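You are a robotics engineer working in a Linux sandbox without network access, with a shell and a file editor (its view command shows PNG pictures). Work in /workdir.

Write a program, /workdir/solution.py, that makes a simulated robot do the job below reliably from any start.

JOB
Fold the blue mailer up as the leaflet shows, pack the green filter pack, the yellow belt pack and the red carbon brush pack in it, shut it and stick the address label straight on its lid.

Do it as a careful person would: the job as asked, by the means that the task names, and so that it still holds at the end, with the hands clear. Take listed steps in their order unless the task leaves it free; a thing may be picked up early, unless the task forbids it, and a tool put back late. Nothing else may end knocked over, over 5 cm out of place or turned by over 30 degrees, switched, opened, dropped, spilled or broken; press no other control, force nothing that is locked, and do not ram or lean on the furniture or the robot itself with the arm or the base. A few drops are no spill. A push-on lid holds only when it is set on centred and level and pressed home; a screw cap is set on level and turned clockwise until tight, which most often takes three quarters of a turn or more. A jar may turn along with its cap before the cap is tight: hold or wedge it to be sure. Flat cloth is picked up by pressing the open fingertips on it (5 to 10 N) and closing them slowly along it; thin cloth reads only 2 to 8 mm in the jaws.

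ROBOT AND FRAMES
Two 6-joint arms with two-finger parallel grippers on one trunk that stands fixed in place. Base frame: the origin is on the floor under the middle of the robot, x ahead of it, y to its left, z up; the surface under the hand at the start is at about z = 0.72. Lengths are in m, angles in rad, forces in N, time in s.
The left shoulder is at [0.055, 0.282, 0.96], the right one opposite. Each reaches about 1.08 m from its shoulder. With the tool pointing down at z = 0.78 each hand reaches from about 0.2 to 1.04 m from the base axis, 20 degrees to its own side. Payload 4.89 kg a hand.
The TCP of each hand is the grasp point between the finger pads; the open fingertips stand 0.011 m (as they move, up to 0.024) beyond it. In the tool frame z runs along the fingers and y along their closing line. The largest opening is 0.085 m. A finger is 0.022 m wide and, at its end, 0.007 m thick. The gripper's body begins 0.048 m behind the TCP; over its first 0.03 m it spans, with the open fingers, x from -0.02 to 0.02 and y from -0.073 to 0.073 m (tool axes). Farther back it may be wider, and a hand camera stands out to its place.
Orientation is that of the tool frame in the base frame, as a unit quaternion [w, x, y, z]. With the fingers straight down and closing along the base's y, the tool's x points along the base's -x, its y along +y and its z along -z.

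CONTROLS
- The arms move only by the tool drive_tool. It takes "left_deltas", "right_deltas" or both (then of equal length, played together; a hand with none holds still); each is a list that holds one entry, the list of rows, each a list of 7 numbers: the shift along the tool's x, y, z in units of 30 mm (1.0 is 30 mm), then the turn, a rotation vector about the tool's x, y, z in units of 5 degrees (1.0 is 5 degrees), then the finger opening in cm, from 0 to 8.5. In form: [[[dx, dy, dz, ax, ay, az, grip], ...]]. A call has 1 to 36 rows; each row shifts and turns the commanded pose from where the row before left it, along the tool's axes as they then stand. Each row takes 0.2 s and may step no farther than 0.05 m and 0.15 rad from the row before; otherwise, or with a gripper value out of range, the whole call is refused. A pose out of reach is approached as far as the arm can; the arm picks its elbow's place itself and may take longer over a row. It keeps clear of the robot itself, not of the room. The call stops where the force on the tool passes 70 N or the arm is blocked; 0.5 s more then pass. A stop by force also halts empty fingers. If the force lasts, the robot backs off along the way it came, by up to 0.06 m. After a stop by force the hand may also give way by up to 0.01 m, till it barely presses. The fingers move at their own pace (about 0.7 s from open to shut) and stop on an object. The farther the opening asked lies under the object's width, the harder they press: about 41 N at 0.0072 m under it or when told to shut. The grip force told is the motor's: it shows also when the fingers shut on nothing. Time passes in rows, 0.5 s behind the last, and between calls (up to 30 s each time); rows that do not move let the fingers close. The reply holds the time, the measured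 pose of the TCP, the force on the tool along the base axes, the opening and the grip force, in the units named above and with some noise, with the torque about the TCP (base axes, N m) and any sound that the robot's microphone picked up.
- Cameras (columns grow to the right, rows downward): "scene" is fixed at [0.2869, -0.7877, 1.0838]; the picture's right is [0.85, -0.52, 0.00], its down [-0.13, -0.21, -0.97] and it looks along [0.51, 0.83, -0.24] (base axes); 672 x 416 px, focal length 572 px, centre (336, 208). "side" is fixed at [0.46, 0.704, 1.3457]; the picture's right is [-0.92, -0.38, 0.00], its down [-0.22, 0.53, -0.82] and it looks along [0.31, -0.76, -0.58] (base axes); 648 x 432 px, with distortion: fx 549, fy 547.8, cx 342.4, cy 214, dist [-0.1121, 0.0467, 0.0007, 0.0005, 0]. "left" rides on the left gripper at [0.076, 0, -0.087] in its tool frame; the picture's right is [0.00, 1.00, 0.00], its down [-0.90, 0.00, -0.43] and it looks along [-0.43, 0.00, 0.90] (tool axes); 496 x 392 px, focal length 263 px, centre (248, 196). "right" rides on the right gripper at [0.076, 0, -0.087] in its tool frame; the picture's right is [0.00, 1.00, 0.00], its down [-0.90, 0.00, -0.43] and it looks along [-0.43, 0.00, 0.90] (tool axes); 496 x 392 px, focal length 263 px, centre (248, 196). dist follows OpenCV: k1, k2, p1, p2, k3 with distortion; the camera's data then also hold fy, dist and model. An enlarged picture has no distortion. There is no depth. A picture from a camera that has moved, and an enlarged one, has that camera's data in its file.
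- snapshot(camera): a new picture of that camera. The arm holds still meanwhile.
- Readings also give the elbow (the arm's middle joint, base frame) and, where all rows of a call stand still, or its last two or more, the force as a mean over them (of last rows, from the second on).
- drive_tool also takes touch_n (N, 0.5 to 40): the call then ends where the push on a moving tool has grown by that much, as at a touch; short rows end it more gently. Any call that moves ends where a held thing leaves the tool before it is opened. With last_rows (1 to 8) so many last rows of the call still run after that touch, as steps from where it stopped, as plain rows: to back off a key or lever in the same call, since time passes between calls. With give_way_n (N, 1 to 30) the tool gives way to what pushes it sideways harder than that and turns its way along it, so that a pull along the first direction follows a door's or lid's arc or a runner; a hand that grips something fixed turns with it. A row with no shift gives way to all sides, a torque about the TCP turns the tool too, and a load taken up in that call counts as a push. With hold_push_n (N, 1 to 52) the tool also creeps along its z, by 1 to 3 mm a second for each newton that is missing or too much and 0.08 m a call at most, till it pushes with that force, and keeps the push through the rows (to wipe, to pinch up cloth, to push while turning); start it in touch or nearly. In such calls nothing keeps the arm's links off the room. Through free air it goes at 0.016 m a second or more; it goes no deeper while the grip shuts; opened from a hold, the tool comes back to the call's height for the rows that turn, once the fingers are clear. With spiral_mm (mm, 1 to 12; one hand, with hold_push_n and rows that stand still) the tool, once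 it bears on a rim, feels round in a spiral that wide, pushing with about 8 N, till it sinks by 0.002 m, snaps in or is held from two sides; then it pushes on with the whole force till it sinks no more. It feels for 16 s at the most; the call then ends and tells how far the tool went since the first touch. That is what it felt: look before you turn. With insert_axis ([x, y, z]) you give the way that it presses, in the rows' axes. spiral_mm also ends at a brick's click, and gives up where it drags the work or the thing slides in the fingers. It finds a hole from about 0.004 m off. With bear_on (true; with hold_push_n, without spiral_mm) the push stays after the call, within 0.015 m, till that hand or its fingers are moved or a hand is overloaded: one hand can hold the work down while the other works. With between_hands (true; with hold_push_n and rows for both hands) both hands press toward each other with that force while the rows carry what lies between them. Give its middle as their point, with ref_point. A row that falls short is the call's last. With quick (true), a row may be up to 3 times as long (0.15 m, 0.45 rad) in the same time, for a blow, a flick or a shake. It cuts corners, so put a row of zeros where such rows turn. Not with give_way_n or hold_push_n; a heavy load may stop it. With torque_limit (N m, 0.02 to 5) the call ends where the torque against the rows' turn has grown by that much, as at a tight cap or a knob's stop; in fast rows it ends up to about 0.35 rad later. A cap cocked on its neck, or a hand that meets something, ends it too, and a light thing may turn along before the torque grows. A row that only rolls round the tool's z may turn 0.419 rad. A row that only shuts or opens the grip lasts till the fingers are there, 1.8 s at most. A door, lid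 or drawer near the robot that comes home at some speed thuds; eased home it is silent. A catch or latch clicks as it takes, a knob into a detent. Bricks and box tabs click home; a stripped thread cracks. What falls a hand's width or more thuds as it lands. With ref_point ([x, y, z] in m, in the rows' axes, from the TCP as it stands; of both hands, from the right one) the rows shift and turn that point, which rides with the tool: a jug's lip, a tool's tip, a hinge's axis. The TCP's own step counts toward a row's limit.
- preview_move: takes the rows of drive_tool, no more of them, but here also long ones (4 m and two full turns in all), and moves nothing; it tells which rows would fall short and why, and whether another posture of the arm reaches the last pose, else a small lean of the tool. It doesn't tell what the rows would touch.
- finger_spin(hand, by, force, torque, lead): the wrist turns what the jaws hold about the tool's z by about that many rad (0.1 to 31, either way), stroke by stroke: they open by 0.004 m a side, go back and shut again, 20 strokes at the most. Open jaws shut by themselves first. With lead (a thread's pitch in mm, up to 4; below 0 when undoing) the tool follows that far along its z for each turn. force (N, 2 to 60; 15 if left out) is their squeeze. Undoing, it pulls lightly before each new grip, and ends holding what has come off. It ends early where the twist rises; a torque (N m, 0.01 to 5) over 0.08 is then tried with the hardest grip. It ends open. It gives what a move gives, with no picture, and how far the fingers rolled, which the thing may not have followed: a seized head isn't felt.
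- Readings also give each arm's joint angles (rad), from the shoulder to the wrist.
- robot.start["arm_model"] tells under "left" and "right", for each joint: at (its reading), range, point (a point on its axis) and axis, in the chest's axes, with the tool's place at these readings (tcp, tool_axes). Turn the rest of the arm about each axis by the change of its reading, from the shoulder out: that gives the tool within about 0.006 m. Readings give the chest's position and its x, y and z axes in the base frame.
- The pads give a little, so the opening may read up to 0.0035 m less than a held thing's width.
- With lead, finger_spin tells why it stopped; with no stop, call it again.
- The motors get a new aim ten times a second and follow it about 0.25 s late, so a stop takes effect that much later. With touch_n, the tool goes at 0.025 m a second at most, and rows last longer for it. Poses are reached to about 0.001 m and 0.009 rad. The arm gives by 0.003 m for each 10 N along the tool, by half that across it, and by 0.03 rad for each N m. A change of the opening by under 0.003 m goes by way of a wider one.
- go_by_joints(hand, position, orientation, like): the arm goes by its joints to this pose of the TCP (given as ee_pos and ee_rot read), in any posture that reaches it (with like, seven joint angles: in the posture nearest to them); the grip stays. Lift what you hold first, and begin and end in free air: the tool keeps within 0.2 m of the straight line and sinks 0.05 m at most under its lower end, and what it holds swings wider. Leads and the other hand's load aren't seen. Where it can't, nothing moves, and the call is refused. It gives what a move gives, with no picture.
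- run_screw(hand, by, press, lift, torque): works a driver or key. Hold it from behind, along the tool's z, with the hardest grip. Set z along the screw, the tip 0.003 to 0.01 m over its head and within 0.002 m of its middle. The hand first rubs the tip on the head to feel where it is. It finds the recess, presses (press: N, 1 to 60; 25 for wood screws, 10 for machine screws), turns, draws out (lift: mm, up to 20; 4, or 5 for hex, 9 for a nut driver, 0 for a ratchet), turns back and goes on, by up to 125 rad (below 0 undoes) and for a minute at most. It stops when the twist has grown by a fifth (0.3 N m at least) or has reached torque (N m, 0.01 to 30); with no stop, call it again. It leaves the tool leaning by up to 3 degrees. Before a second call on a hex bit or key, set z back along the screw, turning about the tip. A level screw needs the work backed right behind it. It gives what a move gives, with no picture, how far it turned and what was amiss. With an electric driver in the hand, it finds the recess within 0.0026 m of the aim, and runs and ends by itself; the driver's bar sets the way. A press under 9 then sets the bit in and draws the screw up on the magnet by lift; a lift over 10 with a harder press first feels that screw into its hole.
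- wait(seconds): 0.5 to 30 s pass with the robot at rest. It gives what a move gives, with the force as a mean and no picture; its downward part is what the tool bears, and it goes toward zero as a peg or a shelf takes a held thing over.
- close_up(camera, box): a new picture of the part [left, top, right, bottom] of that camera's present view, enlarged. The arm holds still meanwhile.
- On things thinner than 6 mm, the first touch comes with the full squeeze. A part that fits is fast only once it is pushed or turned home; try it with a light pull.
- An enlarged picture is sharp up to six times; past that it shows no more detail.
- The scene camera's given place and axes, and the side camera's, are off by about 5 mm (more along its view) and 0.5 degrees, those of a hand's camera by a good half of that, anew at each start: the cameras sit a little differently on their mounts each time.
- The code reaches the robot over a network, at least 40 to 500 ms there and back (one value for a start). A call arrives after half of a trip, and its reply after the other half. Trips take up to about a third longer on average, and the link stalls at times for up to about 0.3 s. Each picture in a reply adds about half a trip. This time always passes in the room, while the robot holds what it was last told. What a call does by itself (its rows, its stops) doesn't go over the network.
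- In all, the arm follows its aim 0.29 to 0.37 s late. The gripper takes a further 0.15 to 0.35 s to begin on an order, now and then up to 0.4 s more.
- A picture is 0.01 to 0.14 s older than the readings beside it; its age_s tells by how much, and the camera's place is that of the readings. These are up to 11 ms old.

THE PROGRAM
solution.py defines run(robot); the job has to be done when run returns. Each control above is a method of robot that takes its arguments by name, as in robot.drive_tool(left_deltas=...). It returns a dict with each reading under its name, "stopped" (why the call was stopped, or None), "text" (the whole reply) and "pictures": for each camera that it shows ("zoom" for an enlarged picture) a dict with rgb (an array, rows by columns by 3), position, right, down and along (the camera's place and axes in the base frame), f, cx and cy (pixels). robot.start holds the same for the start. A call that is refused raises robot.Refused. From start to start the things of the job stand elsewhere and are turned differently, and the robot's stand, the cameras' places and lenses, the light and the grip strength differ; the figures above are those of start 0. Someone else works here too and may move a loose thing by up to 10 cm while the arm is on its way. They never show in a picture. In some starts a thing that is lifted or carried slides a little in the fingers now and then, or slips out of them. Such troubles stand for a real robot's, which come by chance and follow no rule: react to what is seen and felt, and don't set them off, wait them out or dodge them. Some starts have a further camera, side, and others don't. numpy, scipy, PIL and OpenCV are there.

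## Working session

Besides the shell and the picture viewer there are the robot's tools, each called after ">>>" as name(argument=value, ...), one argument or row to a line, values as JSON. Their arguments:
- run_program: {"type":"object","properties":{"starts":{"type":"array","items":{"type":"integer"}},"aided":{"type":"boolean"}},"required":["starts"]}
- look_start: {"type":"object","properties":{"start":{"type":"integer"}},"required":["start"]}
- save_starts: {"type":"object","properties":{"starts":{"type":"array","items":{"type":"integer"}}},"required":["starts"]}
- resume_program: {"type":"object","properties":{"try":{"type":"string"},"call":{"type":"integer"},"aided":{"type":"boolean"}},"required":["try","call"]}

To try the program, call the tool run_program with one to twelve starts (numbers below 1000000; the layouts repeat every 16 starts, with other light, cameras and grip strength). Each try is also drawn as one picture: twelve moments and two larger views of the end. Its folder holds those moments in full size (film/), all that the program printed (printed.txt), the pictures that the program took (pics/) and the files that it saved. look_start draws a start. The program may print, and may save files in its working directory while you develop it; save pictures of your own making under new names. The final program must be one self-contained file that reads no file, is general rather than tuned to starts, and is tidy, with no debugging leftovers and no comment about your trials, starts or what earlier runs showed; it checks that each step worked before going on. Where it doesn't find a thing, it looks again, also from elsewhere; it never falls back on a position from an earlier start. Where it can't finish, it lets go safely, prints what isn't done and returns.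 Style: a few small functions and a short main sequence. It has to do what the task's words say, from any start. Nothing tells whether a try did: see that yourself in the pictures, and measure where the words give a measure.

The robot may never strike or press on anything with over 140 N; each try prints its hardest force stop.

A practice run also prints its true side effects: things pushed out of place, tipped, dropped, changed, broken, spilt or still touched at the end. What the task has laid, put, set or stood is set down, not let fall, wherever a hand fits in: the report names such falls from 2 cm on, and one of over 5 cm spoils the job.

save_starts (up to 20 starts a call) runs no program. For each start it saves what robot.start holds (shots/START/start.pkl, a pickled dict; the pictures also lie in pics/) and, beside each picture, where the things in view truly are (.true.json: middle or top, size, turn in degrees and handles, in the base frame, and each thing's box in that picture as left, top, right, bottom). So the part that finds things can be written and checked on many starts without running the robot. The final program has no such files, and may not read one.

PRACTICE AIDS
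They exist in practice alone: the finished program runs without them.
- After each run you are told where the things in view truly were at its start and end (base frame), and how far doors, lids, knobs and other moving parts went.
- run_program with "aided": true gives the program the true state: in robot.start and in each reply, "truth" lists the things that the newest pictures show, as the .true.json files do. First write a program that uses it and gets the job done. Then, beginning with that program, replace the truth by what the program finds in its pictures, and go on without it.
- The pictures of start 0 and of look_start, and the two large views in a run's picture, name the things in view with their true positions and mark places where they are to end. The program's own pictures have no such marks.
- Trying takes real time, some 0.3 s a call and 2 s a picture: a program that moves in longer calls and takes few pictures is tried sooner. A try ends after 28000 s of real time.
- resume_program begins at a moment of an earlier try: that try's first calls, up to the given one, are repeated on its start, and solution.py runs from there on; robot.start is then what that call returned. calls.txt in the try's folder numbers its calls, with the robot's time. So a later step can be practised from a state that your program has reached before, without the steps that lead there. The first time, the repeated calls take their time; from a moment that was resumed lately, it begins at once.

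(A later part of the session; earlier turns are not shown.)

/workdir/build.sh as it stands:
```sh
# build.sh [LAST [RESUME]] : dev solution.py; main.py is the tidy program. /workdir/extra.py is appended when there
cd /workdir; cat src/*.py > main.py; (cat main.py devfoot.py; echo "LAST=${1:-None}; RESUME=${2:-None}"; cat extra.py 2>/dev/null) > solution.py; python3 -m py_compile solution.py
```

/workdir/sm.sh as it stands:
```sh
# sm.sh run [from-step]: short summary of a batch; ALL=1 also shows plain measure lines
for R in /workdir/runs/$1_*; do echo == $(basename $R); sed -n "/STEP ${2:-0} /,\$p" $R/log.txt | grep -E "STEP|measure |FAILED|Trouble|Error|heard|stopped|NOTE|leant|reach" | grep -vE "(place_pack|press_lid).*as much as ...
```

```bash
cd /workdir && cat devfoot.py extra.py; ./build.sh
```

```text
# ======== development harness (not part of the final program)
import pickle, glob, time, sys, traceback
np.set_printoptions(precision=1, suppress=True, linewidth=200)
LOG = open('log.txt', 'w'); T0 = time.time()
def log(*a): print(*a, file=LOG); LOG.flush()
TRIES = 3
_print = print
def print(*a, **k):
    if k: return _print(*a, **k)
    log('   NOTE', *a)
def short(n): return ''.join(w[0] for w in n.split()).upper()+('g' if 'wing' in n else '')
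class Spy:
    def __init__(s, robot):
        s.r = robot; s.start = robot.start; s.Refused = robot.Refused; s.n = 0; s.T = {}; s.cell = None; s.t = 0; s.shots = 0; s.truth(robot.start)
    def truth(s, st):
        for t in st.get('truth') or []: s.T[t['name']] = t; t['n'] = s.n
    def __getattr__(s, name):
        def call(**k):
            out = getattr(s.r, name)(**k); s.n += 1; s.truth(out); c = s.cell
            fr = [f for f in traceback.extract_stack()[:-1] if f.name not in ('move', 'move_both', 'look_from', 'views', '<listcomp>', '<lambda>', '<dictcomp>')]
            tag = f'{fr[-2].name}>{fr[-1].name}:{fr[-1].lineno}'
            if name == 'snapshot':
                pickle.dump(dict(picture=out['pictures'][k['camera']], reading={a: b for a, b in c.reading.items() if a not in ('pictures', 'truth', 'arm_model')}, truth=out.get('truth'), state=state(c), tag=tag, camera=k['camera']), open(f'snap_{s.n:03d}.pkl', 'wb'))
            if 't' in out:
                old = c.reading; c.reading = out; s.t = out['t']
                extra = [l[:110] for l in out['text'].split('\n') if not l.startswith(('t:', 'left_', 'right_', 'chest', 'left joints', 'right joints', 'stops so far'))]
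                f = c.box or Frame(0, 0, 720, 0)
                log(f"#{s.n} t={out['t']:.0f} {tag}", *[f"{HAND[h][0].upper()}{f.local(c.hand(h).tip)} F{rot_z(-f.yaw)@c.force(h)} g{c.gap(h):.1f}" for h in SIDES if HAND[h]+'_deltas' in k or np.linalg.norm(c.force(h)) > 6], *extra)
                c.reading = old
            return out
        return call
    def report(s, what=''):
        c = s.cell; m = s.T.get('blue mailer'); o = f'   == {what} #{s.n} real {time.time()-T0:.0f} box {np.array(c.box) if c.box else None} ' + ' '.join(f'{short(k)}={v:.0f}' for k, v in c.angles.items())
        if m and c.box:
            o += f"\n      TRUE off {c.box.local(np.array(m['centre'])*1000)-(0,0,1.5)} yaw {wrap(m['yaw']+90-c.box.yaw):.1f} tilt {m['tilt']} " + ' '.join(sorted(f"{short(n[12:])}={t['now']:.0f}" for n, t in s.T.items() if 'now' in t and s.n-t['n'] < 2 and abs(t['now']) > 2.5))
        log(o)
def state(c): return pickle.loads(pickle.dumps({k: plain(v) for k, v in c.__dict__.items() if k not in ('robot', 'reading', 'move')}))
def plain(v):
    if isinstance(v, (Frame, Pose)): return (type(v).__name__, tuple(v))
    if isinstance(v, dict): return {k: plain(x) for k, x in v.items()}
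    return v
def unplain(v):
    if isinstance(v, tuple) and len(v) == 2 and isinstance(v[0], str) and v[0] in ('Frame', 'Pose'): return globals()[v[0]](*v[1])
    if isinstance(v, dict): return {k: unplain(x) for k, x in v.items()}
    return v
def run(robot):
    global SPY
    SPY = spy = Spy(robot); marks = {}; first = 0
    if RESUME:
        marks = pickle.load(open(f'/workdir/runs/{RESUME[0]}/marks.pkl', 'rb')); first = RESUME[1]
        cell = Cell.__new__(Cell); spy.n, st, cell.reading = marks[first]; cell.__dict__.update(unplain(st)); cell.robot = spy
    else: cell = Cell(spy)
    spy.cell = cell
    for i, (name, step, expected) in list(enumerate(JOB))[first:LAST]:
        marks[i] = (spy.n, state(cell), {a: b for a, b in cell.reading.items() if a not in ('pictures', 'truth', 'arm_model')}); pickle.dump(marks, open('marks.pkl', 'wb'))
        log(f'STEP {i} {name} (call {spy.n})')
        try:
            if not any(attempt(cell, step, expected) for _ in range(TRIES)): raise Trouble('gave up')
        except Exception:
            log('FAILED', traceback.format_exc()[-900:]); spy.report('failed'); spy.snapshot(camera='left'); spy.snapshot(camera='right'); spy.report('failed'); _print('failed at', i, name); return
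        log(f'   real {time.time()-T0:.0f}')
    marks[LAST or len(JOB)] = (spy.n, state(cell), {a: b for a, b in cell.reading.items() if a not in ('pictures', 'truth', 'arm_model')}); pickle.dump(marks, open('marks.pkl', 'wb'))
    extra(cell, spy)
def extra(cell, spy): pass
def true_angles(spy):
    T={n[12:].replace(' wall top',' top').replace(' wall','').replace('lid wing','wing').replace(' flap',''): t for n,t in spy.T.items() if 'now' in t and spy.n-t['n']<2}
    A={k:t['now'] for k,t in T.items()}; b=true_box(spy)
    def el(k,sg):
        a=rot_z(-b.yaw)@T[k]['axis']*(1 if 'left' in k else -1)*sg; return np.degrees(np.arctan2(a[2],a[0]*sg))
    for k in T:
        for w,sg in (('front',-1),('back',1)):
            if w+' ear' in k and w not in A: A[w]=el(k,sg)
    for k in T:
        if 'wing' in k and 'lid' not in A and 'back' in A: A['lid']=wrap(el(k,1)-A['back'])
    return A
def true_box(spy):
    m=spy.T['blue mailer']; ys=[]
    for n,t in spy.T.items():
        if 'outer wall' in n and spy.n-t['n']<2: sg=1 if 'left' in n else -1; ys.append(np.degrees(np.arctan2(sg*t['axis'][1],sg*t['axis'][0])))
    return Frame(m['centre'][0]*1000,m['centre'][1]*1000,720,np.mean(ys+[wrap(m['yaw']+90)]))
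_measure=measure; _fit=fit_mailer; MATCH=[]
def fit_mailer(*a): r=_fit(*a); MATCH.append(round(r[2],2)); return r
def measure(cell,expected=()):
    before=cell.box; MATCH.clear(); spy=SPY
    try: _measure(cell,expected)
    except Trouble: log('   measure FAILED',MATCH); raise
    m=MATCH[-1]
    if len(MATCH)>1: log('   NOTE matches',MATCH)
    o=f'   measure {m:.2f} moved {before.local(cell.box[:3])[:2]} {cell.box.yaw-before.yaw:.1f} z {cell.box.z:.1f} '
    if spy.T:
        b=true_box(spy); A=true_angles(spy); e=cell.box.local(b[:3]); o+=f'ERR {e[:2]} {b.yaw-cell.box.yaw:.1f} '+' '.join(f"{short(k)}={v:.0f}/{A.get(k,-99):.0f}" for k,v in cell.angles.items() if k in expected or k in ('front','back') or abs(v-A.get(k,v))>8)
        o+=' | '+' '.join(f'{short(k)}={v:.0f}' for k,v in A.items() if k not in cell.angles and abs(v)>3)
        if OVERRIDE:
            if np.hypot(*e[:2])>3 or abs(b.yaw-cell.box.yaw)>1.5: cell.box=b._replace(z=cell.box.z); o+=' OVERRIDE'
            cell.angles.update({k:v for k,v in A.items() if k in cell.angles or abs(v)>3})
    else: o+=' '.join(f"{short(k)}={v:.0f}" for k,v in cell.angles.items() if k in expected or k in ('front','back'))
    log(o); return m
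OVERRIDE=False
def midstep(robot,run_,step,gaps):
    global SPY
    SPY=spy=Spy(robot); marks=pickle.load(open(f'/workdir/runs/{run_}/marks.pkl','rb'))
    cell=Cell.__new__(Cell); _,st,_=marks[step]; cell.__dict__.update(unplain(st)); cell.robot=spy; cell.reading=robot.start; spy.cell=cell
    cell.aim={s:cell.hand(s,g) for s,g in zip(SIDES,gaps)}; return cell
def peek(cell,tag='',p=(0,-90,45),half=80,cams=('scene',),keys=None):
    import json
    for cam in cams:
        if cam in HAND.values(): SPY.snapshot(camera=cam); continue
        c=CAMS[cam]; P=cell.box.world(p)/1000-c['position']; z=P@c['along']; u=c['cx']+c['f']*(P@c['right'])/z; v=c['cy']+c['f']*(P@c['down'])/z; k=c['f']*half/1000/z
        SPY.close_up(camera=cam,box=[int(max(0,u-k*1.3)),int(max(0,v-k)),int(min(c['W'],u+k*1.3)),int(min(c['H'],v+k))])
    A=true_angles(SPY); b=true_box(SPY)
    log(f'     PEEK {tag} box {cell.box.local(b[:3])[:2]} {b.yaw-cell.box.yaw:.1f}',*[f'{short(k)}={v:.0f}' for k,v in sorted(A.items()) if abs(v)>3 and (not keys or any(x in k for x in keys))])
def cams_of(run_):
    import json; from PIL import Image
    global CAMS; CAMS={}
    for n in ('scene','side'):
        for f in glob.glob(f'/workdir/runs/{run_}/pics/000_{n}.json'):
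            c=json.load(open(f)); c={k:np.array(v) if isinstance(v,list) else v for k,v in c.items()}; c['W'],c['H']=Image.open(f[:-4]+'png').size; CAMS[n]=c
```

>>> run_program(
  starts=[40,25,44,27],
  aided=true,
)

```text
start 40: the program ran to its end; ended at 789 s after 319 calls; force stops 0; side effects: none; picture: runs/074_start40/film.png
truly, at the start (base frame, m): blue mailer middle [0.763, 0.055, 0.721], turned -96.0 degrees; green filter pack middle [0.76, 0.425, 0.729], turned -19.0 degrees; blue mailer inside top [0.767, 0.055, 0.723], turned -96.0 degrees; yellow belt pack middle [1.048, 0.378, 0.728], turned -108.0 degrees; red carbon brush pack middle [0.964, 0.283, 0.729], turned 45.0 degrees; address label middle [1.009, -0.247, 0.795], turned -79.0 degrees; blue mailer left inner wall middle [0.784, 0.253, 0.721], turned to 0.0 degrees (shut 90.0, open 0.0); blue mailer left wall top middle [0.78, 0.219, 0.721], turned to 0.0 degrees (shut 90.0, open 0.0); blue mailer right front ear middle [0.668, -0.054, 0.721], turned to -0.0 degrees (shut 90.0, open 0.0); blue mailer left front ear middle [0.692, 0.182, 0.721], turned to -0.0 degrees (shut 90.0, open 0.0); blue mailer left outer wall middle [0.777, 0.185, 0.721], turned to -0.0 degrees (shut 90.0, open 0.0); blue mailer right wall top middle [0.747, -0.109, 0.721], turned to 0.0 degrees (shut 90.0, open 0.0); blue mailer right inner wall middle [0.743, -0.143, 0.721], turned to 0.0 degrees (shut 90.0, open 0.0); blue mailer right outer wall middle [0.75, -0.074, 0.721], turned to -0.0 degrees (shut 90.0, open 0.0); blue mailer front wall middle [0.679, 0.064, 0.721], turned to -0.0 degrees (shut 90.0, open 0.0); blue mailer left back ear middle [0.859, 0.165, 0.721], turned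 to 0.0 degrees (shut 90.0, open 0.0)
truly, at the end (base frame, m): blue mailer middle [0.75, 0.019, 0.721], turned -92.0 degrees; green filter pack middle [0.749, -0.033, 0.732], turned -3.0 degrees; blue mailer inside top [0.754, 0.019, 0.723], turned -92.0 degrees; yellow belt pack middle [0.753, 0.029, 0.731], turned 178.0 degrees; red carbon brush pack middle [0.754, 0.081, 0.732], turned -1.0 degrees; address label middle [0.75, 0.0, 0.784], turned -92.0 degrees; blue mailer right wall top middle [0.748, -0.076, 0.785], turned to 85.5 degrees (shut 90.0, open 0.0); blue mailer left wall top middle [0.753, 0.115, 0.785], turned to 88.4 degrees (shut 90.0, open 0.0); blue mailer right front ear middle [0.717, -0.075, 0.752], turned to 89.5 degrees (shut 90.0, open 0.0); blue mailer right lid wing middle [0.749, -0.067, 0.759], turned to 91.7 degrees (shut 90.0, open 0.0); blue mailer right outer wall middle [0.748, -0.079, 0.753], turned to 89.6 degrees (shut 90.0, open 0.0); blue mailer left front ear middle [0.723, 0.115, 0.752], turned to 89.5 degrees (shut 90.0, open 0.0); blue mailer left lid wing middle [0.754, 0.105, 0.759], turned to 92.3 degrees (shut 90.0, open 0.0); blue mailer left outer wall middle [0.753, 0.118, 0.753], turned to 89.6 degrees (shut 90.0, open 0.0); blue mailer right inner wall middle [0.748, -0.072, 0.754], turned to 93.8 degrees (shut 90.0, open 0.0); blue mailer left inner wall middle [0.753, 0.111, 0.754], turned to 91.0 degrees (shut 90.0, open 0.0)
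truly, parts that move: blue mailer left inner wall turns from 90 (shut) to 0 (open) degrees: 0 at the start, 0 to 110.2 on the way, 91 at the end; blue mailer left wall top turns from 90 (shut) to 0 (open) degrees: 0 at the start, 0 to 90.7 on the way, 88.4 at the end; blue mailer right front ear turns from 90 (shut) to 0 (open) degrees: -0 at the start, -45.6 to 162.9 on the way, 89.5 at the end; blue mailer left front ear turns from 90 (shut) to 0 (open) degrees: -0 at the start, -45.6 to 161.4 on the way, 89.5 at the end; blue mailer left outer wall turns from 90 (shut) to 0 (open) degrees: -0 at the start, -0 to 90.4 on the way, 89.6 at the end; blue mailer right wall top turns from 90 (shut) to 0 (open) degrees: 0 at the start, -0.3 to 86.7 on the way, 85.5 at the end; blue mailer right inner wall turns from 90 (shut) to 0 (open) degrees: 0 at the start, 0 to 109.7 on the way, 93.8 at the end; blue mailer right outer wall turns from 90 (shut) to 0 (open) degrees: -0 at the start, -0.1 to 90.4 on the way, 89.6 at the end

start 25: the program ran to its end; ended at 1025 s after 477 calls; force stops 0; side effects: order filter on the floor; order belts on the floor; order brushes on the floor; picture: runs/074_start25/film.png
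truly, at the start (base frame, m): blue mailer middle [0.727, -0.053, 0.721], turned -99.0 degrees; green filter pack middle [0.745, 0.25, 0.729], turned 58.0 degrees; blue mailer inside top [0.731, -0.053, 0.723], turned -99.0 degrees; yellow belt pack middle [0.892, 0.246, 0.728], turned -66.0 degrees; red carbon brush pack middle [1.005, 0.091, 0.729], turned -131.0 degrees; address label middle [0.909, -0.394, 0.795], turned -77.0 degrees; blue mailer right front ear middle [0.626, -0.156, 0.721], turned to -0.0 degrees (shut 90.0, open 0.0); blue mailer right inner wall middle [0.696, -0.249, 0.721], turned to 0.0 degrees (shut 90.0, open 0.0); blue mailer right wall top middle [0.701, -0.216, 0.721], turned to 0.0 degrees (shut 90.0, open 0.0); blue mailer right outer wall middle [0.707, -0.181, 0.721], turned to -0.0 degrees (shut 90.0, open 0.0); blue mailer left inner wall middle [0.759, 0.144, 0.721], turned to 0.0 degrees (shut 90.0, open 0.0); blue mailer front wall middle [0.644, -0.039, 0.721], turned to -0.0 degrees (shut 90.0, open 0.0); blue mailer left front ear middle [0.664, 0.078, 0.721], turned to -0.0 degrees (shut 90.0, open 0.0); blue mailer right back ear middle [0.791, -0.183, 0.721], turned to 0.0 degrees (shut 90.0, open 0.0); blue mailer left wall top middle [0.754, 0.11, 0.721], turned to 0.0 degrees (shut 90.0, open 0.0); blue mailer left outer wall middle [0.748, 0.076, 0.721], turned to -0.0 degrees (shut 90.0, open 0.0)
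truly, at the end (base frame, m): blue mailer middle [0.426, -0.235, 0.173], turned -57.0 degrees; green filter pack middle [0.549, -0.229, 0.018], turned 145.0 degrees; blue mailer inside top [0.423, -0.237, 0.17], turned -57.0 degrees; yellow belt pack middle [0.445, -0.197, 0.011], turned -156.0 degrees; red carbon brush pack middle [0.496, -0.262, 0.012], turned 15.0 degrees; address label middle [0.909, -0.394, 0.795], turned -77.0 degrees; label feeder middle [0.955, -0.383, 0.757], turned -77.0 degrees; leaflet middle [1.134, -0.07, 0.869], turned -90.0 degrees
truly, parts that move: blue mailer right front ear turns from 90 (shut) to 0 (open) degrees: -0 at the start, -45.1 to 166.8 on the way, 89.5 at the end; blue mailer right inner wall turns from 90 (shut) to 0 (open) degrees: 0 at the start, 0 to 110.2 on the way, 97.9 at the end; blue mailer right wall top turns from 90 (shut) to 0 (open) degrees: 0 at the start, -0.4 to 85.2 on the way, 81.4 at the end; blue mailer right outer wall turns from 90 (shut) to 0 (open) degrees: -0 at the start, -0 to 90.5 on the way, 89.6 at the end; blue mailer left inner wall turns from 90 (shut) to 0 (open) degrees: 0 at the start, -0.2 to 109.9 on the way, 84.6 at the end; blue mailer front wall turns from 90 (shut) to 0 (open) degrees: -0 at the start, -0 to 151.4 on the way, 89.9 at the end; blue mailer left front ear turns from 90 (shut) to 0 (open) degrees: -0 at the start, -45.1 to 167.5 on the way, 89.5 at the end; blue mailer right back ear turns from 90 (shut) to 0 (open) degrees: 0 at the start, -33 to 155.1 on the way, 89.5 at the end
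failed at 13 tuck the lid in

start 44: the program ran to its end; ended at 1043 s after 407 calls; force stops 1, the hardest at 70 N; side effects: none; picture: runs/074_start44/film.png
truly, at the start (base frame, m): blue mailer middle [0.576, -0.161, 0.721], turned -57.0 degrees; green filter pack middle [0.604, 0.23, 0.729], turned -31.0 degrees; blue mailer inside top [0.579, -0.158, 0.723], turned -57.0 degrees; yellow belt pack middle [0.575, 0.094, 0.728], turned 116.0 degrees; red carbon brush pack middle [0.346, 0.036, 0.729], turned 64.0 degrees; address label middle [0.873, -0.241, 0.795], turned -62.0 degrees; blue mailer right wall top middle [0.667, -0.298, 0.721], turned to 0.0 degrees (shut 90.0, open 0.0); blue mailer right inner wall middle [0.686, -0.327, 0.721], turned to 0.0 degrees (shut 90.0, open 0.0); blue mailer right outer wall middle [0.648, -0.269, 0.721], turned to -0.0 degrees (shut 90.0, open 0.0); blue mailer right front ear middle [0.571, -0.306, 0.721], turned to -0.0 degrees (shut 90.0, open 0.0); blue mailer right back ear middle [0.711, -0.214, 0.721], turned to 0.0 degrees (shut 90.0, open 0.0); leaflet middle [0.87, 0.077, 0.869], turned -44.0 degrees; blue mailer front wall middle [0.505, -0.207, 0.721], turned to 0.0 degrees (shut 90.0, open 0.0); blue mailer left lid wing middle [0.656, 0.024, 0.721], turned to 0.0 degrees (shut 90.0, open 0.0); blue mailer right lid wing middle [0.777, -0.16, 0.721], turned to 0.0 degrees (shut 90.0, open 0.0); blue mailer back wall middle [0.647, -0.114, 0.721], turned to -0.0 degrees (shut 90.0, open 0.0)
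truly, at the end (base frame, m): blue mailer middle [0.58, -0.225, 0.721], turned -51.0 degrees; green filter pack middle [0.58, -0.212, 0.732], turned 43.0 degrees; blue mailer inside top [0.583, -0.222, 0.723], turned -51.0 degrees; yellow belt pack middle [0.544, -0.174, 0.731], turned -141.0 degrees; red carbon brush pack middle [0.617, -0.261, 0.732], turned -134.0 degrees; address label middle [0.592, -0.24, 0.784], turned -51.0 degrees; blue mailer left wall top middle [0.52, -0.151, 0.785], turned to 88.6 degrees (shut 90.0, open 0.0); blue mailer right wall top middle [0.64, -0.299, 0.784], turned to 90.6 degrees (shut 90.0, open 0.0); blue mailer left lid wing middle [0.526, -0.157, 0.759], turned to 91.4 degrees (shut 90.0, open 0.0); blue mailer left front ear middle [0.496, -0.17, 0.752], turned to 89.5 degrees (shut 90.0, open 0.0); blue mailer left outer wall middle [0.518, -0.148, 0.753], turned to 89.6 degrees (shut 90.0, open 0.0); blue mailer right front ear middle [0.616, -0.318, 0.752], turned to 89.5 degrees (shut 90.0, open 0.0); blue mailer right lid wing middle [0.635, -0.29, 0.759], turned to 93.6 degrees (shut 90.0, open 0.0); blue mailer right outer wall middle [0.642, -0.301, 0.753], turned to 89.6 degrees (shut 90.0, open 0.0); blue mailer left inner wall middle [0.522, -0.154, 0.754], turned to 90.8 degrees (shut 90.0, open 0.0); blue mailer right inner wall middle [0.638, -0.296, 0.753], turned to 88.7 degrees (shut 90.0, open 0.0)
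truly, parts that move: blue mailer right wall top turns from 90 (shut) to 0 (open) degrees: 0 at the start, -0.3 to 92.3 on the way, 90.6 at the end; blue mailer right inner wall turns from 90 (shut) to 0 (open) degrees: 0 at the start, 0 to 109.8 on the way, 88.7 at the end; blue mailer right outer wall turns from 90 (shut) to 0 (open) degrees: -0 at the start, -0.1 to 90.5 on the way, 89.6 at the end; blue mailer right front ear turns from 90 (shut) to 0 (open) degrees: -0 at the start, -40.4 to 170.8 on the way, 89.5 at the end; blue mailer right back ear turns from 90 (shut) to 0 (open) degrees: 0 at the start, -35.3 to 155.6 on the way, 89.5 at the end; blue mailer front wall turns from 90 (shut) to 0 (open) degrees: 0 at the start, 0 to 150.1 on the way, 89.1 at the end; blue mailer left lid wing turns from 90 (shut) to 0 (open) degrees: 0 at the start, -1 to 161.2 on the way, 91.4 at the end; blue mailer right lid wing turns from 90 (shut) to 0 (open) degrees: 0 at the start, 0 to 165.3 on the way, 93.6 at the end
solution.py:359: RuntimeWarning: invalid value encountered in subtract
  slopes = np.stack([(misses(x + 0.05 * row) - miss) / 0.05 for row in np.diag(spread)], 1)

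start 27: the program ran to its end; ended at 813 s after 373 calls; force stops 0; side effects: spares mailer on the floor; order filter on the floor; order belts on the floor; order brushes on the floor; picture: runs/074_start27/film.png
truly, at the start (base frame, m): blue mailer middle [0.648, -0.106, 0.721], turned -77.0 degrees; green filter pack middle [0.462, 0.15, 0.729], turned 71.0 degrees; blue mailer inside top [0.652, -0.105, 0.723], turned -77.0 degrees; yellow belt pack middle [0.644, 0.342, 0.728], turned -124.0 degrees; red carbon brush pack middle [0.686, 0.23, 0.729], turned -66.0 degrees; address label middle [0.94, -0.314, 0.795], turned -49.0 degrees; blue mailer right front ear middle [0.595, -0.241, 0.721], turned to -0.0 degrees (shut 90.0, open 0.0); blue mailer right inner wall middle [0.695, -0.3, 0.721], turned to 0.0 degrees (shut 90.0, open 0.0); blue mailer right wall top middle [0.687, -0.267, 0.721], turned to 0.0 degrees (shut 90.0, open 0.0); blue mailer right outer wall middle [0.679, -0.233, 0.721], turned to -0.0 degrees (shut 90.0, open 0.0); blue mailer right back ear middle [0.757, -0.202, 0.721], turned to 0.0 degrees (shut 90.0, open 0.0); blue mailer front wall middle [0.566, -0.126, 0.721], turned to 0.0 degrees (shut 90.0, open 0.0); blue mailer back wall middle [0.731, -0.086, 0.721], turned to -0.0 degrees (shut 90.0, open 0.0); blue mailer right lid wing middle [0.838, -0.174, 0.721], turned to 0.0 degrees (shut 90.0, open 0.0); blue mailer left front ear middle [0.539, -0.01, 0.721], turned to -0.0 degrees (shut 90.0, open 0.0); blue mailer lid middle [0.812, -0.067, 0.721], turned to -0.0 degrees (shut 90.0, open 0.0)
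truly, at the end (base frame, m): blue mailer middle [0.795, -0.227, 0.001], turned -114.0 degrees; green filter pack middle [0.656, -0.38, 0.009], turned 89.0 degrees; blue mailer inside top [0.798, -0.229, 0.003], turned -114.0 degrees; yellow belt pack middle [0.493, -0.397, 0.008], turned 62.0 degrees; red carbon brush pack middle [0.6, -0.359, 0.009], turned -111.0 degrees; address label middle [0.94, -0.314, 0.795], turned -49.0 degrees
truly, parts that move: blue mailer right front ear turns from 90 (shut) to 0 (open) degrees: -0 at the start, -49.7 to 163.5 on the way, 89.5 at the end; blue mailer right inner wall turns from 90 (shut) to 0 (open) degrees: 0 at the start, 0 to 110.6 on the way, 97.5 at the end; blue mailer right wall top turns from 90 (shut) to 0 (open) degrees: 0 at the start, -0.3 to 86.7 on the way, 81.7 at the end; blue mailer right outer wall turns from 90 (shut) to 0 (open) degrees: -0 at the start, -0 to 90.4 on the way, 89.6 at the end; blue mailer right back ear turns from 90 (shut) to 0 (open) degrees: 0 at the start, -33 to 158.7 on the way, 89.5 at the end; blue mailer front wall turns from 90 (shut) to 0 (open) degrees: 0 at the start, 0 to 152.6 on the way, 89.8 at the end; blue mailer back wall turns from 90 (shut) to 0 (open) degrees: -0 at the start, -0 to 149.6 on the way, 90.9 at the end; blue mailer right lid wing turns from 90 (shut) to 0 (open) degrees: 0 at the start, -1 to 1.2 on the way, 0.1 at the end
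solution.py:359: RuntimeWarning: invalid value encountered in subtract
  slopes = np.stack([(misses(x + 0.05 * row) - miss) / 0.05 for row in np.diag(spread)], 1)
  r = _umath_linalg.det(a, signature=signature)
failed at 11 fold the right wing
```

```bash
cd /workdir; ./sm.sh 074
```

```text
== 074_start25
S1  0.93 moved [10.2 2.3] -3.0 ERR [0.8 0.7] -0.0 | 
S3  0.78 moved [ 3.2 -8.4] -6.4 ERR [-0.3 0.3] -0.1 F=89/88 B=42/42 | 
S7  NOTE matches [np.float64(0.8), np.float64(0.87)]
S7  0.87 moved [-16.6 -68.3] 3.9 ERR [-0.1 -0.5] -0.1 F=88/88 B=91/91 RO=90/90 RT=90/73 RI=90/106 | 
S9 #190 t=477 place_pack>travel:968 L[ -4. 59.7 102. ] F[-0.3 -0. -0.5] g43.9 heard: thud stopped in row 16 (left hand): the held thing left the tool; the commanded pose is now the measured 
S9 #258 t=612 pick_pack>rake:991 L[323.5 234.2 24.4] F[-0. 0.4 0.6] g0.1 stopped in row 6 (left hand): the force on the tool changed by as much as was asked; the commanded pose now li
S13  NOTE matches [np.float64(0.58), np.float64(0.85)]
S13  0.85 moved [-42.8 -57.3] -2.2 ERR [1.3 0.6] -0.4 F=91/90 B=90/91 T=81/81 L=0/-2 | 
S13  NOTE Trouble: the lid crease stands at 0 degrees
S13  0.84 moved [ 0.4 -0.2] -0.1 ERR [0.9 0.8] -0.3 F=91/90 B=90/-99 T=81/81 L=-0/-2 | 
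S13 #360 t=873 measure>look_round:538 L[-36.9 188.5 263.1] F[ 0.1 0. -1.1] g85.0 R[ -41. -184.7 253.9] F[-0.6 0.8 -0.1] g85.0 heard: thud, thud, thud
S13  FAILED [np.float64(0.0), np.float64(0.0)]
S13  NOTE Trouble: a move was stopped again and again
S13 #390 t=916 attempt>let_go:1319 L[-40.9 187.9 264.4] F[ 0.6 0.6 -0.4] g85.0 left OOR: row 6 (row 6: joint 3 at its end (1 is at the should
S13 #414 t=944 measure>look_round:538 L[-42.8 187.6 266.8] F[ 0.4 -0. 1.1] g85.0 R[ -5.4 -176.4 278.6] F[0. 0.4 0. ] g85.0 left OOR: row 3 (row 3: joint 3 at its end (1 is at the should
S13  FAILED []
S13 #432 t=968 tuck_lid_in>brace:1098 L[ -5.1 121.7 86.8] F[ 0.8 0.4 -0.6] g62.5 left OOR: row 11 (row 11: joint 3 at its end (1 is at the shou
S13  NOTE Trouble: a move was stopped again and again
S13 #444 t=986 attempt>let_go:1319 L[-10.5 113.8 133.5] F[-1. -0.3 -0.4] g85.0 left OOR: row 10 (row 10: joint 3 at its end (1 is at the shou
S13 #460 t=1008 measure>look_round:538 L[-38.7 183.3 249.7] F[ 0.1 -0. 1.3] g85.0 R[ -39.9 -185.6 255.3] F[-0.3 0.8 0.4] g85.0 left OOR: row 12 (row 12: joint 3 at its end (1 is at the shou
S13  FAILED []
S13 FAILED Traceback (most recent call last):
STEP 13 tuck the lid in (call 320)
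== 074_start27
S1  0.86 moved [17.5 -4.4] -8.2 ERR [-0.4 1.6] 0.2 | 
S1  0.81 moved [11.4 -2.4] -4.8 ERR [0.9 1. ] -0.0 | 
S7  NOTE matches [np.float64(0.61), np.float64(0.83)]
S7  0.83 moved [-36.1 -68.8] -1.8 ERR [-0.9 0.4] -0.1 F=89/89 B=87/87 RO=51/51 RT=42/50 RI=65/64 | 
S7  NOTE Trouble: the right outer crease stands at 51 degrees
S7  0.79 moved [0.1 0. ] 0.0 ERR [-1. 0.4] -0.2 F=89/89 B=87/87 RO=50/51 RT=82/50 RI=24/64 | 
S7  NOTE matches [np.float64(0.62), np.float64(0.79)]
S7  0.79 moved [-44.5 -78.1] -2.0 ERR [-0.6 0.6] -0.2 F=90/88 B=83/84 RO=52/52 RT=54/50 RI=57/66 | 
S7  NOTE Trouble: the right outer crease stands at 52 degrees
S7  0.77 moved [-0.1 -0.3] 0.0 ERR [-0.5 0.9] -0.3 F=89/88 B=84/84 RO=52/52 RT=50/50 RI=75/66 | 
S9 #249 t=582 packs_inside>travel:968 L[ 2.2 7.5 170.6] F[-0. 0.3 0.2] g85.0 left OOR: row 11 (row 11: joint 3 at its end (1 is at the shou
S9 #260 t=605 place_pack>travel:968 L[ -4.7 -8.6 100.8] F[ 0.6 -0.7 -0.7] g49.9 left OOR: row 26 (row 26: joint 3 at its end (1 is at the shou
S9 #263 t=607 pack_all>place_pack:1033 L[ -0.1 -14.6 53.1] F[-0.4 -0.6 -1.3] g49.9 left OOR: row 2 (row 2: joint 3 at its end (1 is at the should
S9 #265 t=611 pack_all>place_pack:1034 L[ 1.3 -17.8 18.8] F[ 0.8 0.2 -0.2] g49.9 left OOR: row 10 (row 10: joint 3 at its end (1 is at the shou the left forearm leant on something, up to 9 N
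S9 #268 t=616 pack_all>place_pack:1037 L[ -1.1 -15.1 72.1] F[ 0.2 -0.2 0. ] g55.0 left OOR: row 7 (row 7: joint 3 at its end (1 is at the should the left forearm leant on something, up to 13
S9 #269 t=620 packs_inside>travel:968 L[ -0.4 6.8 167.7] F[-0.5 -0.6 0.1] g85.0 left OOR: row 15 (row 15: joint 3 at its end (1 is at the shou
S9 #274 t=628 pack_all>shove:1054 L[-10.9 24.5 107.6] F[-0.2 0. 0.3] g0.3 the left forearm leant on something, up to 7 N
S9 #275 t=632 packs_inside>travel:968 L[ 3.6 6.1 166. ] F[-0.3 0.8 0.9] g85.0 left OOR: row 14 (row 14: joint 3 at its end (1 is at the shou
S9 #294 t=666 pack_all>shove:1052 L[ -8.7 -6.5 116.5] F[-0.6 -0.3 0.6] g0.0 left OOR: row 2 (row 2: joint 3 at its end (1 is at the should
S9 #297 t=671 pack_all>shove:1054 L[-8.3 -8.6 95. ] F[ 0.3 0.4 -0.2] g0.0 left OOR: row 10 (row 10: joint 3 at its end (1 is at the shou
S9 #298 t=676 packs_inside>travel:968 L[ 2.5 7.1 168.7] F[-0.3 0.7 -0.6] g85.0 left OOR: row 15 (row 15: joint 3 at its end (1 is at the shou
S9  0.79 moved [ -0.4 -10.4] -2.0 ERR [0.2 1.3] 0.3 F=91/90 B=91/90 RT=90/82 | 
S11 #337 t=757 attempt>fold_wing:1117 L[ -3.6 103. 63.3] F[ 0.3 0.1 18.6] g63.7 R[ 28.1 -201.3 152. ] F[ 1.1 0.4 -0.1] g0.0 right OOR: row 5 (row 5: joint 3 at its end (1 is at the shoul
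S11  FAILED [np.float64(0.05), np.float64(0.04), np.float64(0.0)]
S11  NOTE Trouble: the mailer does not look as it should
S11 FAILED lf.aim[side], path) for side, path in paths.items()}
S11  raise LinAlgError("SVD did not converge")
S11 numpy.linalg.LinAlgError: SVD did not converge
STEP 11 fold the right wing (call 335)
== 074_start40
S1  0.94 moved [5.5 9.1] -1.5 ERR [ 0.5 -0.5] 0.3 | 
S9 #205 t=494 pick_pack>rake:991 L[289.3 367.8 23.2] F[0.4 0.8 0.4] g0.0 stopped in row 6 (left hand): the force on the tool changed by as much as was asked; the commanded pose now li
STEP 17 press the label down (call 308)
== 074_start44
S1  0.90 moved [12.9 3.9] -2.8 ERR [ 0.9 -0.4] 0.0 | 
S1  0.89 moved [8. 0.9] -2.2 ERR [ 0.5 -0.1] -0.1 | 
S9 #249 t=620 rake>travel:968 L[ -3.2 -22.3 109.2] F[ 3.5 17.6 6.1] g0.0 R[-53.2 -57. 36. ] F[ -2.3 -17. 0.7] g2.8 left OOR: row 15 (row 15: the arm would meet the other arm; sh
S9 #251 t=622 clear_lid_way>rake:990 L[ -3.2 -22.3 108.9] F[ 3. 18. 6.4] g0.0 R[-53.2 -57.1 35.9] F[ -2.5 -17.7 -0.7] g2.8 left OOR: row 1 (row 1: the arm would meet the other arm; shor
S9  NOTE Trouble: a move was stopped again and again
S9 #263 t=638 attempt>let_go:1319 L[ -2.7 -23.2 132. ] F[ 0.2 -1.3 -0.7] g30.0 R[-53.1 -54.8 35.2] F[-0.2 4.3 5. ] g2.8 left OOR: row 8 (row 8: the arm would meet the other arm; shor stopped
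S9  0.89 moved [ 1.2 -17.9] -0.6 ERR [-0.9 0.3] 0.6 F=90/90 B=91/91 | 
S9 #277 t=674 clear_lid_way>rake:991 L[ 3.8 48.6 22. ] F[ 0.1 -0.3 -0.2] g0.0 stopped in row 6 (left hand): the force on the tool changed by as much as was asked; the commanded pose now li
STEP 17 press the label down (call 396)
```

```bash
cd /workdir && for s in 25 27; do echo == $s; sed -n '/STEP 7 /,/STEP 8 /p' runs/074_start$s/log.txt | cut -c1-230; done
```

```text
== 25
STEP 7 lock the right wall (call 124)
#125 t=308 lock_side>grip_wall:731 L[-54.4  49.9  32.9] F[0.8 0.4 0.1] g2.7
#126 t=313 lock_side>push_lid:836 R[ 51.3 -59.9 208.6] F[ 1.4 -0.2  1. ] g0.1
#127 t=315 lock_side>leave_lid:841 R[   0.4 -188.9  251. ] F[ 0.5  0.1 -0.2] g0.1
#128 t=317 lock_side>roll_side:880 R[ -93.8 -205.4   95. ] F[-0.1 -0.2  0. ] g0.1
#129 t=320 roll_side>tilt:743 L[-54.3  56.   40.2] F[-0.1 -1.1  0.2] g2.7
#130 t=322 lock_side>roll_side:882 R[ -38.2 -207.4   14.7] F[ 0.5 -0.6 -0.7] g0.1
#131 t=324 roll_side>tilt:743 L[-54.4  50.5  33. ] F[1.3 1.7 1.3] g3.3
#132 t=329 lock_side>roll_side:884 R[ -7.2 -87.5 111.3] F[-0.2 -1.1 -0.5] g0.1
#133 t=334 lock_side>roll_side:886 R[ -5.7 -77.5  68.1] F[ 0.2 -0.3  2.3] g50.4
#134 t=339 attempt>lock_side:933 R[ -5.2 -92.7  36.1] F[0.5 6.1 0.6] g17.4
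#135 t=341 lock_side>release_wall:737 L[-53.5  68.2 102.8] F[-0.1  0.1  0.1] g35.0
#136 t=348 lock_side>push_lid:836 L[ 51.2  59.3 207.6] F[ 0.4 -0.2 -0.4] g0.1
#137 t=352 lock_side>pinch_side:906 R[ -5.3 -96.3  36.9] F[-0.4  0.5 -0.3] g9.1
#138 t=354 attempt>lock_side:938 R[ -5.3 -96.   36.5] F[-6.2 -3.5 24.4] g9.1
#139 t=357 attempt>lock_side:939 R[ -6.1 -89.2  79.8] F[-0.1  0.3 -1. ] g24.7
#140 t=359 lock_side>seat_side:915 R[ -5.9 -95.5  79.8] F[-0.3  0.5 -0.5] g12.4
#141 t=363 lock_side>seat_side:917 R[ -4.5 -92.8  55.5] F[ 0.4 -0.2  0.4] g11.7
#142 t=365 lock_side>seat_side:918 L[ 51.4  59.9 210.8] F[-0.2  1.8  6.2] g0.1 R[ -16.5 -136.7  135. ] F[-0.9 -1.3 -6.5] g18.4
#143 t=368 lock_side>leave_lid:841 L[ -1.2 188.  250.4] F[0.9 0.4 0. ] g0.1
#144 t=372 measure>look_round:538 L[-41.4 183.6 257. ] F[-0.2 -0.1 -0.3] g84.9 R[ -39.5 -187.4  253.3] F[-0.   0.3 -0.3] g85.0
#147 t=376 measure>look_round:538 L[ 20.1 171.3 248.1] F[-0.2 -0.8 -0.5] g84.9 R[  18.6 -169.2  250. ] F[ 0.3 -0.9  0.3] g85.0
#150 t=380 measure>measure:606 L[-39.7 184.  255.3] F[-0.7  0.9 -0.5] g84.9 R[ -39.2 -186.1  255.6] F[-0.4 -0.3 -0.1] g85.0
#151 t=383 measure>look_round:538 L[-39.7 182.3 255.4] F[-1.1  0.2  0. ] g84.9 R[ -38.9 -186.1  255. ] F[0.2 0.2 0.1] g85.0
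#154 t=388 measure>look_round:538 L[ 19.9 171.8 249.6] F[ 0.2 -0.1  0.7] g84.9 R[  19.  -169.   249.9] F[-0.5  0.4 -0.6] g85.0
#157 t=392 measure>measure:606 L[-40.7 185.6 255.7] F[-0.1  0.1 -0.3] g84.9 R[ -39.9 -185.3  254.5] F[-0.5 -0.4  0.3] g85.0
   NOTE matches [np.float64(0.8), np.float64(0.87)]
   measure 0.87 moved [-16.6 -68.3] 3.9 z 720.0 ERR [-0.1 -0.5] -0.1 F=88/88 B=91/91 RO=90/90 RT=90/73 RI=90/106 | 
   real 671
STEP 8 lock the left wall (call 157)
== 27
STEP 7 lock the right wall (call 128)
#129 t=286 lock_side>grip_wall:731 L[-52.6  49.4  32.7] F[-0.5 -1.  -0.2] g2.8
#130 t=290 lock_side>push_lid:836 R[ 49.9 -59.6 207.4] F[-0.9  0.4 -0.2] g0.0
#131 t=293 lock_side>leave_lid:841 R[  -2.  -189.6  249.9] F[-0.6 -0.  -0.6] g0.0
#132 t=295 lock_side>roll_side:880 R[ -94.8 -208.9   94.5] F[-0.1 -0.3 -0.8] g0.0
#133 t=297 roll_side>tilt:743 L[-53.6  55.1  41.1] F[ 0.3 -0.1 -1.5] g2.8
#134 t=299 lock_side>roll_side:882 R[ -38.9 -208.8   14.4] F[-1.1 -0.2 -0.1] g0.0
#135 t=301 roll_side>tilt:743 L[-53.   48.6  33.8] F[ 0.8 -0.9  0.5] g3.6
#136 t=306 lock_side>roll_side:884 R[ -8.2 -87.1 110.9] F[-1.  -1.4  0.1] g0.0
#137 t=310 lock_side>roll_side:886 R[ -6.2 -78.   67.3] F[-0.   0.3  1.5] g50.6
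#138 t=315 attempt>lock_side:933 L[-53.2  46.9  33. ] F[ 0.  -7.3 -2.2] g3.2 R[ -6.7 -93.6  34.5] F[-0.4  8.2  0.8] g18.3
#139 t=317 lock_side>release_wall:737 L[-53.8  67.2 102.3] F[ 0.8  0.1 -0.1] g34.8
#140 t=324 lock_side>push_lid:836 L[ 50.5  59.8 208.2] F[ 0.9 -0.9  0.2] g0.1
#141 t=327 lock_side>pinch_side:906 R[ -6.4 -96.2  34.7] F[-0.5 -0.1 -0.9] g9.2
#142 t=330 attempt>lock_side:938 R[ -6.1 -96.2  34.4] F[-6.2  2.6 29.7] g9.2
#143 t=332 attempt>lock_side:939 R[ -6.6 -88.8  78.5] F[-0.3 -0.5 -1.2] g25.0
#144 t=335 lock_side>seat_side:915 R[ -6.9 -94.7  79.1] F[ 0.3  0.5 -1. ] g12.8
#145 t=338 lock_side>seat_side:917 R[ -5.9 -93.6  55.5] F[-0.4  0.   0.2] g11.9
#146 t=341 lock_side>seat_side:918 L[ 50.5  59.7 212.5] F[0.9 2.8 8.6] g0.1 R[ -17.  -136.7  136. ] F[ 0.5 -2.6 -8.1] g19.9
#147 t=343 lock_side>leave_lid:841 L[ -1.2 189.6 248.4] F[-0.4  0.1  0. ] g0.1
#148 t=345 measure>look_round:538 L[-41.3 184.4 254.3] F[ 1.2 -0.2  0. ] g85.0 R[ -40.1 -188.4  252.2] F[-0.4 -0.3 -0.1] g85.0
#151 t=348 measure>look_round:538 L[ 20.5 169.9 250.5] F[ 0.1  0.2 -0.6] g85.0 R[  18.6 -170.2  250.7] F[-0.1  0.1  0.1] g85.0
#154 t=352 measure>measure:606 L[-40.6 184.4 255. ] F[-0.9  0.1  0.4] g85.0 R[ -39.6 -185.6  255. ] F[-0.6 -0.3  0.3] g85.0
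#155 t=355 measure>look_round:538 L[-40.9 184.8 255.5] F[-0.5 -0.6 -0.7] g85.0 R[ -38.8 -186.   255.5] F[-0.1  0.4  0.2] g85.0
#158 t=358 measure>look_round:538 L[ 21.  169.5 249.1] F[-0.1 -0.5 -1. ] g85.0 R[  19.5 -169.1  249.8] F[-0.1 -0.4 -0.4] g85.0
#161 t=362 measure>measure:606 L[-40.4 185.9 255.1] F[-0.8  1.  -0.6] g85.0 R[ -40.2 -185.1  254.9] F[0.3 0.1 0.8] g85.0
   NOTE matches [np.float64(0.61), np.float64(0.83)]
   measure 0.83 moved [-36.1 -68.8] -1.8 z 719.8 ERR [-0.9  0.4] -0.1 F=89/89 B=87/87 RO=51/51 RT=42/50 RI=65/64 | 
   NOTE Trouble: the right outer crease stands at 51 degrees
#162 t=366 attempt>let_go:1319 L[-40.7 192.  369.5] F[-0.1  0.1 -0.3] g85.0
#163 t=369 attempt>let_go:1319 R[ -41.4 -189.4  369.5] F[-0.5  0.6 -0.4] g85.0
#164 t=371 measure>look_round:538 L[-41.6 183.7 254.2] F[-0.6  0.9  0.5] g85.0 R[ -39.9 -185.3  255.1] F[-0.1 -1.2 -0.1] g85.0
#167 t=375 measure>look_round:538 L[ 21.7 171.3 249.9] F[1.  0.  0.6] g85.0 R[  19.6 -169.9  249.3] F[ 0.3  0.3 -0.8] g85.0
#170 t=378 measure>measure:606 L[-40.9 184.4 255.1] F[0.9 0.4 0.5] g85.0 R[ -40.2 -185.2  255.5] F[-0.1  0.2  0.5] g85.0
   measure 0.79 moved [0.1 0. ] 0.0 z 719.8 ERR [-1.   0.4] -0.2 F=89/89 B=87/87 RO=50/51 RT=82/50 RI=24/64 | 
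#171 t=385 lock_side>grip_wall:731 L[-52.7  50.6  33.2] F[ 0.1  0.2 -0.4] g2.8
#172 t=392 lock_side>regain_side:898 R[ -6.1 -76.7  47. ] F[-0.3 -0.1  0.2] g49.9
#173 t=398 attempt>lock_side:933 R[ -6.7 -94.5  34.7] F[-1.   3.6 -0.7] g13.1
#174 t=400 lock_side>release_wall:737 L[-52.2  68.5 103.1] F[0.6 0.5 0.1] g34.8
#175 t=406 lock_side>push_lid:836 L[ 51.1  59.6 208.2] F[ 0.1 -1.1  0.8] g0.0
#176 t=410 lock_side>pinch_side:906 R[ -6.6 -96.2  35.6] F[-0.4 -0.1  0. ] g9.0
#177 t=412 attempt>lock_side:938 R[ -6.  -96.4  34.6] F[-2.4  1.3 26.1] g9.0
#178 t=415 attempt>lock_side:939 R[ -7.8 -89.   81. ] F[-0.3 -0.2 -0.3] g25.4
#179 t=418 lock_side>seat_side:915 R[ -7.7 -94.9  80.2] F[0.1 0.7 0.4] g12.4
#180 t=421 lock_side>seat_side:917 R[ -5.1 -93.3  55.1] F[-0.2  0.5  0.3] g11.4
#181 t=424 lock_side>seat_side:918 L[ 51.   59.4 211.8] F[-0.2  2.7  7.3] g0.0 R[ -16.6 -136.9  135. ] F[ 1.2 -1.6 -7. ] g18.0
#182 t=426 lock_side>leave_lid:841 L[ -0.3 190.  251.4] F[-0.4  0.  -0.3] g0.0
#183 t=428 measure>look_round:538 L[-40.4 184.4 256.3] F[1.1 0.3 0. ] g85.0 R[ -40.6 -188.7  252.6] F[ 0.4 -0.1 -0.3] g85.0
#186 t=432 measure>look_round:538 L[ 20.3 170.9 248.3] F[-0.  -1.1  0.1] g85.0 R[  19.6 -170.1  250. ] F[ 0.2  0.2 -0.5] g85.0
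#189 t=436 measure>measure:606 L[-40.7 185.3 255.1] F[-0.6  0.2 -0.2] g85.0 R[ -39.6 -184.8  255.5] F[-1.1  0.3  1. ] g85.0
#190 t=439 measure>look_round:538 L[-40.6 184.7 254.8] F[-0.5 -0.5 -0.2] g85.0 R[ -40.7 -184.4  256.4] F[ 0.1 -0.6  0.1] g85.0
#193 t=443 measure>look_round:538 L[ 20.4 170.2 250.2] F[-0.7  0.4  0.1] g85.0 R[  20.7 -170.3  249.2] F[-0.3  0.3  0.6] g85.0
#196 t=446 measure>measure:606 L[-40.5 185.6 255.9] F[ 0.1 -0.1  0.1] g85.0 R[ -39.7 -184.9  254.4] F[ 0.2  0.1 -0.5] g85.0
   NOTE matches [np.float64(0.62), np.float64(0.79)]
   measure 0.79 moved [-44.5 -78.1] -2.0 z 719.8 ERR [-0.6  0.6] -0.2 F=90/88 B=83/84 RO=52/52 RT=54/50 RI=57/66 | 
   NOTE Trouble: the right outer crease stands at 52 degrees
#197 t=451 attempt>let_go:1319 L[-39.6 189.  370. ] F[0.  0.6 0.7] g85.0
#198 t=454 attempt>let_go:1319 R[ -38.7 -189.9  369.3] F[-0.6  0.3  0.8] g85.0
#199 t=455 measure>look_round:538 L[-39.5 184.4 254.1] F[0.5 0.3 0.3] g85.0 R[ -40.3 -186.1  255.2] F[ 0.6  0.1 -0.1] g85.0
#202 t=459 measure>look_round:538 L[ 20.5 170.4 250.1] F[-0.1 -0.7 -0.2] g85.0 R[  19.8 -168.9  249.4] F[ 0.7 -0.1 -0.3] g85.0
#205 t=463 measure>measure:606 L[-40.8 184.4 254.4] F[0.3 0.3 0.3] g85.0 R[ -40.5 -184.2  255.3] F[-0.   0.4  0.1] g85.0
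   measure 0.77 moved [-0.1 -0.3] 0.0 z 719.9 ERR [-0.5  0.9] -0.3 F=89/88 B=84/84 RO=52/52 RT=50/50 RI=75/66 | 
#206 t=469 lock_side>grip_wall:731 L[-54.3  49.4  33.1] F[ 0.4 -0.4  0.2] g2.8
#207 t=474 lock_side>push_lid:836 R[ 50.9 -59.  208. ] F[ 1.   0.2 -0.4] g0.2
#208 t=476 lock_side>leave_lid:841 R[  -0.7 -189.6  250. ] F[-0.4  0.4  0.6] g0.2
#209 t=484 lock_side>regain_side:898 R[ -6.3 -75.9  47.5] F[-0.1 -1.6  0. ] g50.2
#210 t=489 attempt>lock_side:933 R[ -6.6 -93.6  34.8] F[-1.3  4.8 -1. ] g12.7
#211 t=491 lock_side>release_wall:737 L[-54.3  68.4 103. ] F[0.5 1.  0.4] g34.6
#212 t=498 lock_side>push_lid:836 L[ 49.8  59.2 208.2] F[0.8 0.4 0.2] g0.0
#213 t=501 lock_side>pinch_side:906 R[ -6.  -95.8  36. ] F[ 0.1  0.2 -0.4] g9.2
#214 t=503 attempt>lock_side:938 R[ -6.3 -96.1  31.2] F[-7.4  0.9 19. ] g9.2
#215 t=506 attempt>lock_side:939 R[ -7.  -89.2  80.4] F[ 0.2 -0.4  0.1] g25.6
#216 t=507 lock_side>seat_side:915 R[ -6.7 -94.4  79.9] F[ 0.1 -0.2  0.4] g0.0
#217 t=510 lock_side>seat_side:917 R[ -7.1 -95.4  61.9] F[-7.9  1.  15.5] g0.0 heard: click, click
#218 t=511 lock_side>seat_side:918 R[ -16.2 -134.8  135.5] F[ 0.1 -0.8  0.2] g0.0
#219 t=514 lock_side>leave_lid:841 L[  1.3 189.5 249.2] F[-0.2  0.2 -0.4] g0.0
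#220 t=515 measure>look_round:538 L[-38.8 184.2 255.3] F[ 0.9 -0.2 -0.4] g85.0 R[ -40.2 -184.1  256. ] F[ 0.6  0.5 -0.5] g85.0
#223 t=519 measure>look_round:538 L[ 18.4 170.4 249.3] F[ 0.3 -1.   0. ] g85.0 R[  20.2 -170.3  249.5] F[ 0.8  0.8 -1.2] g85.0
#226 t=522 measure>measure:606 L[-40.4 184.8 254.9] F[ 0.5  0.2 -0.3] g85.0 R[ -39.8 -185.   254.8] F[-0.4  0.4  0.4] g85.0
   measure 0.77 moved [ 3.  -0.3] 1.6 z 719.9 ERR [-0.4  0.4] -0.1 F=91/90 B=90/90 RO=88/90 RT=90/82 RI=90/98 | 
   real 937
STEP 8 lock the left wall (call 226)
```

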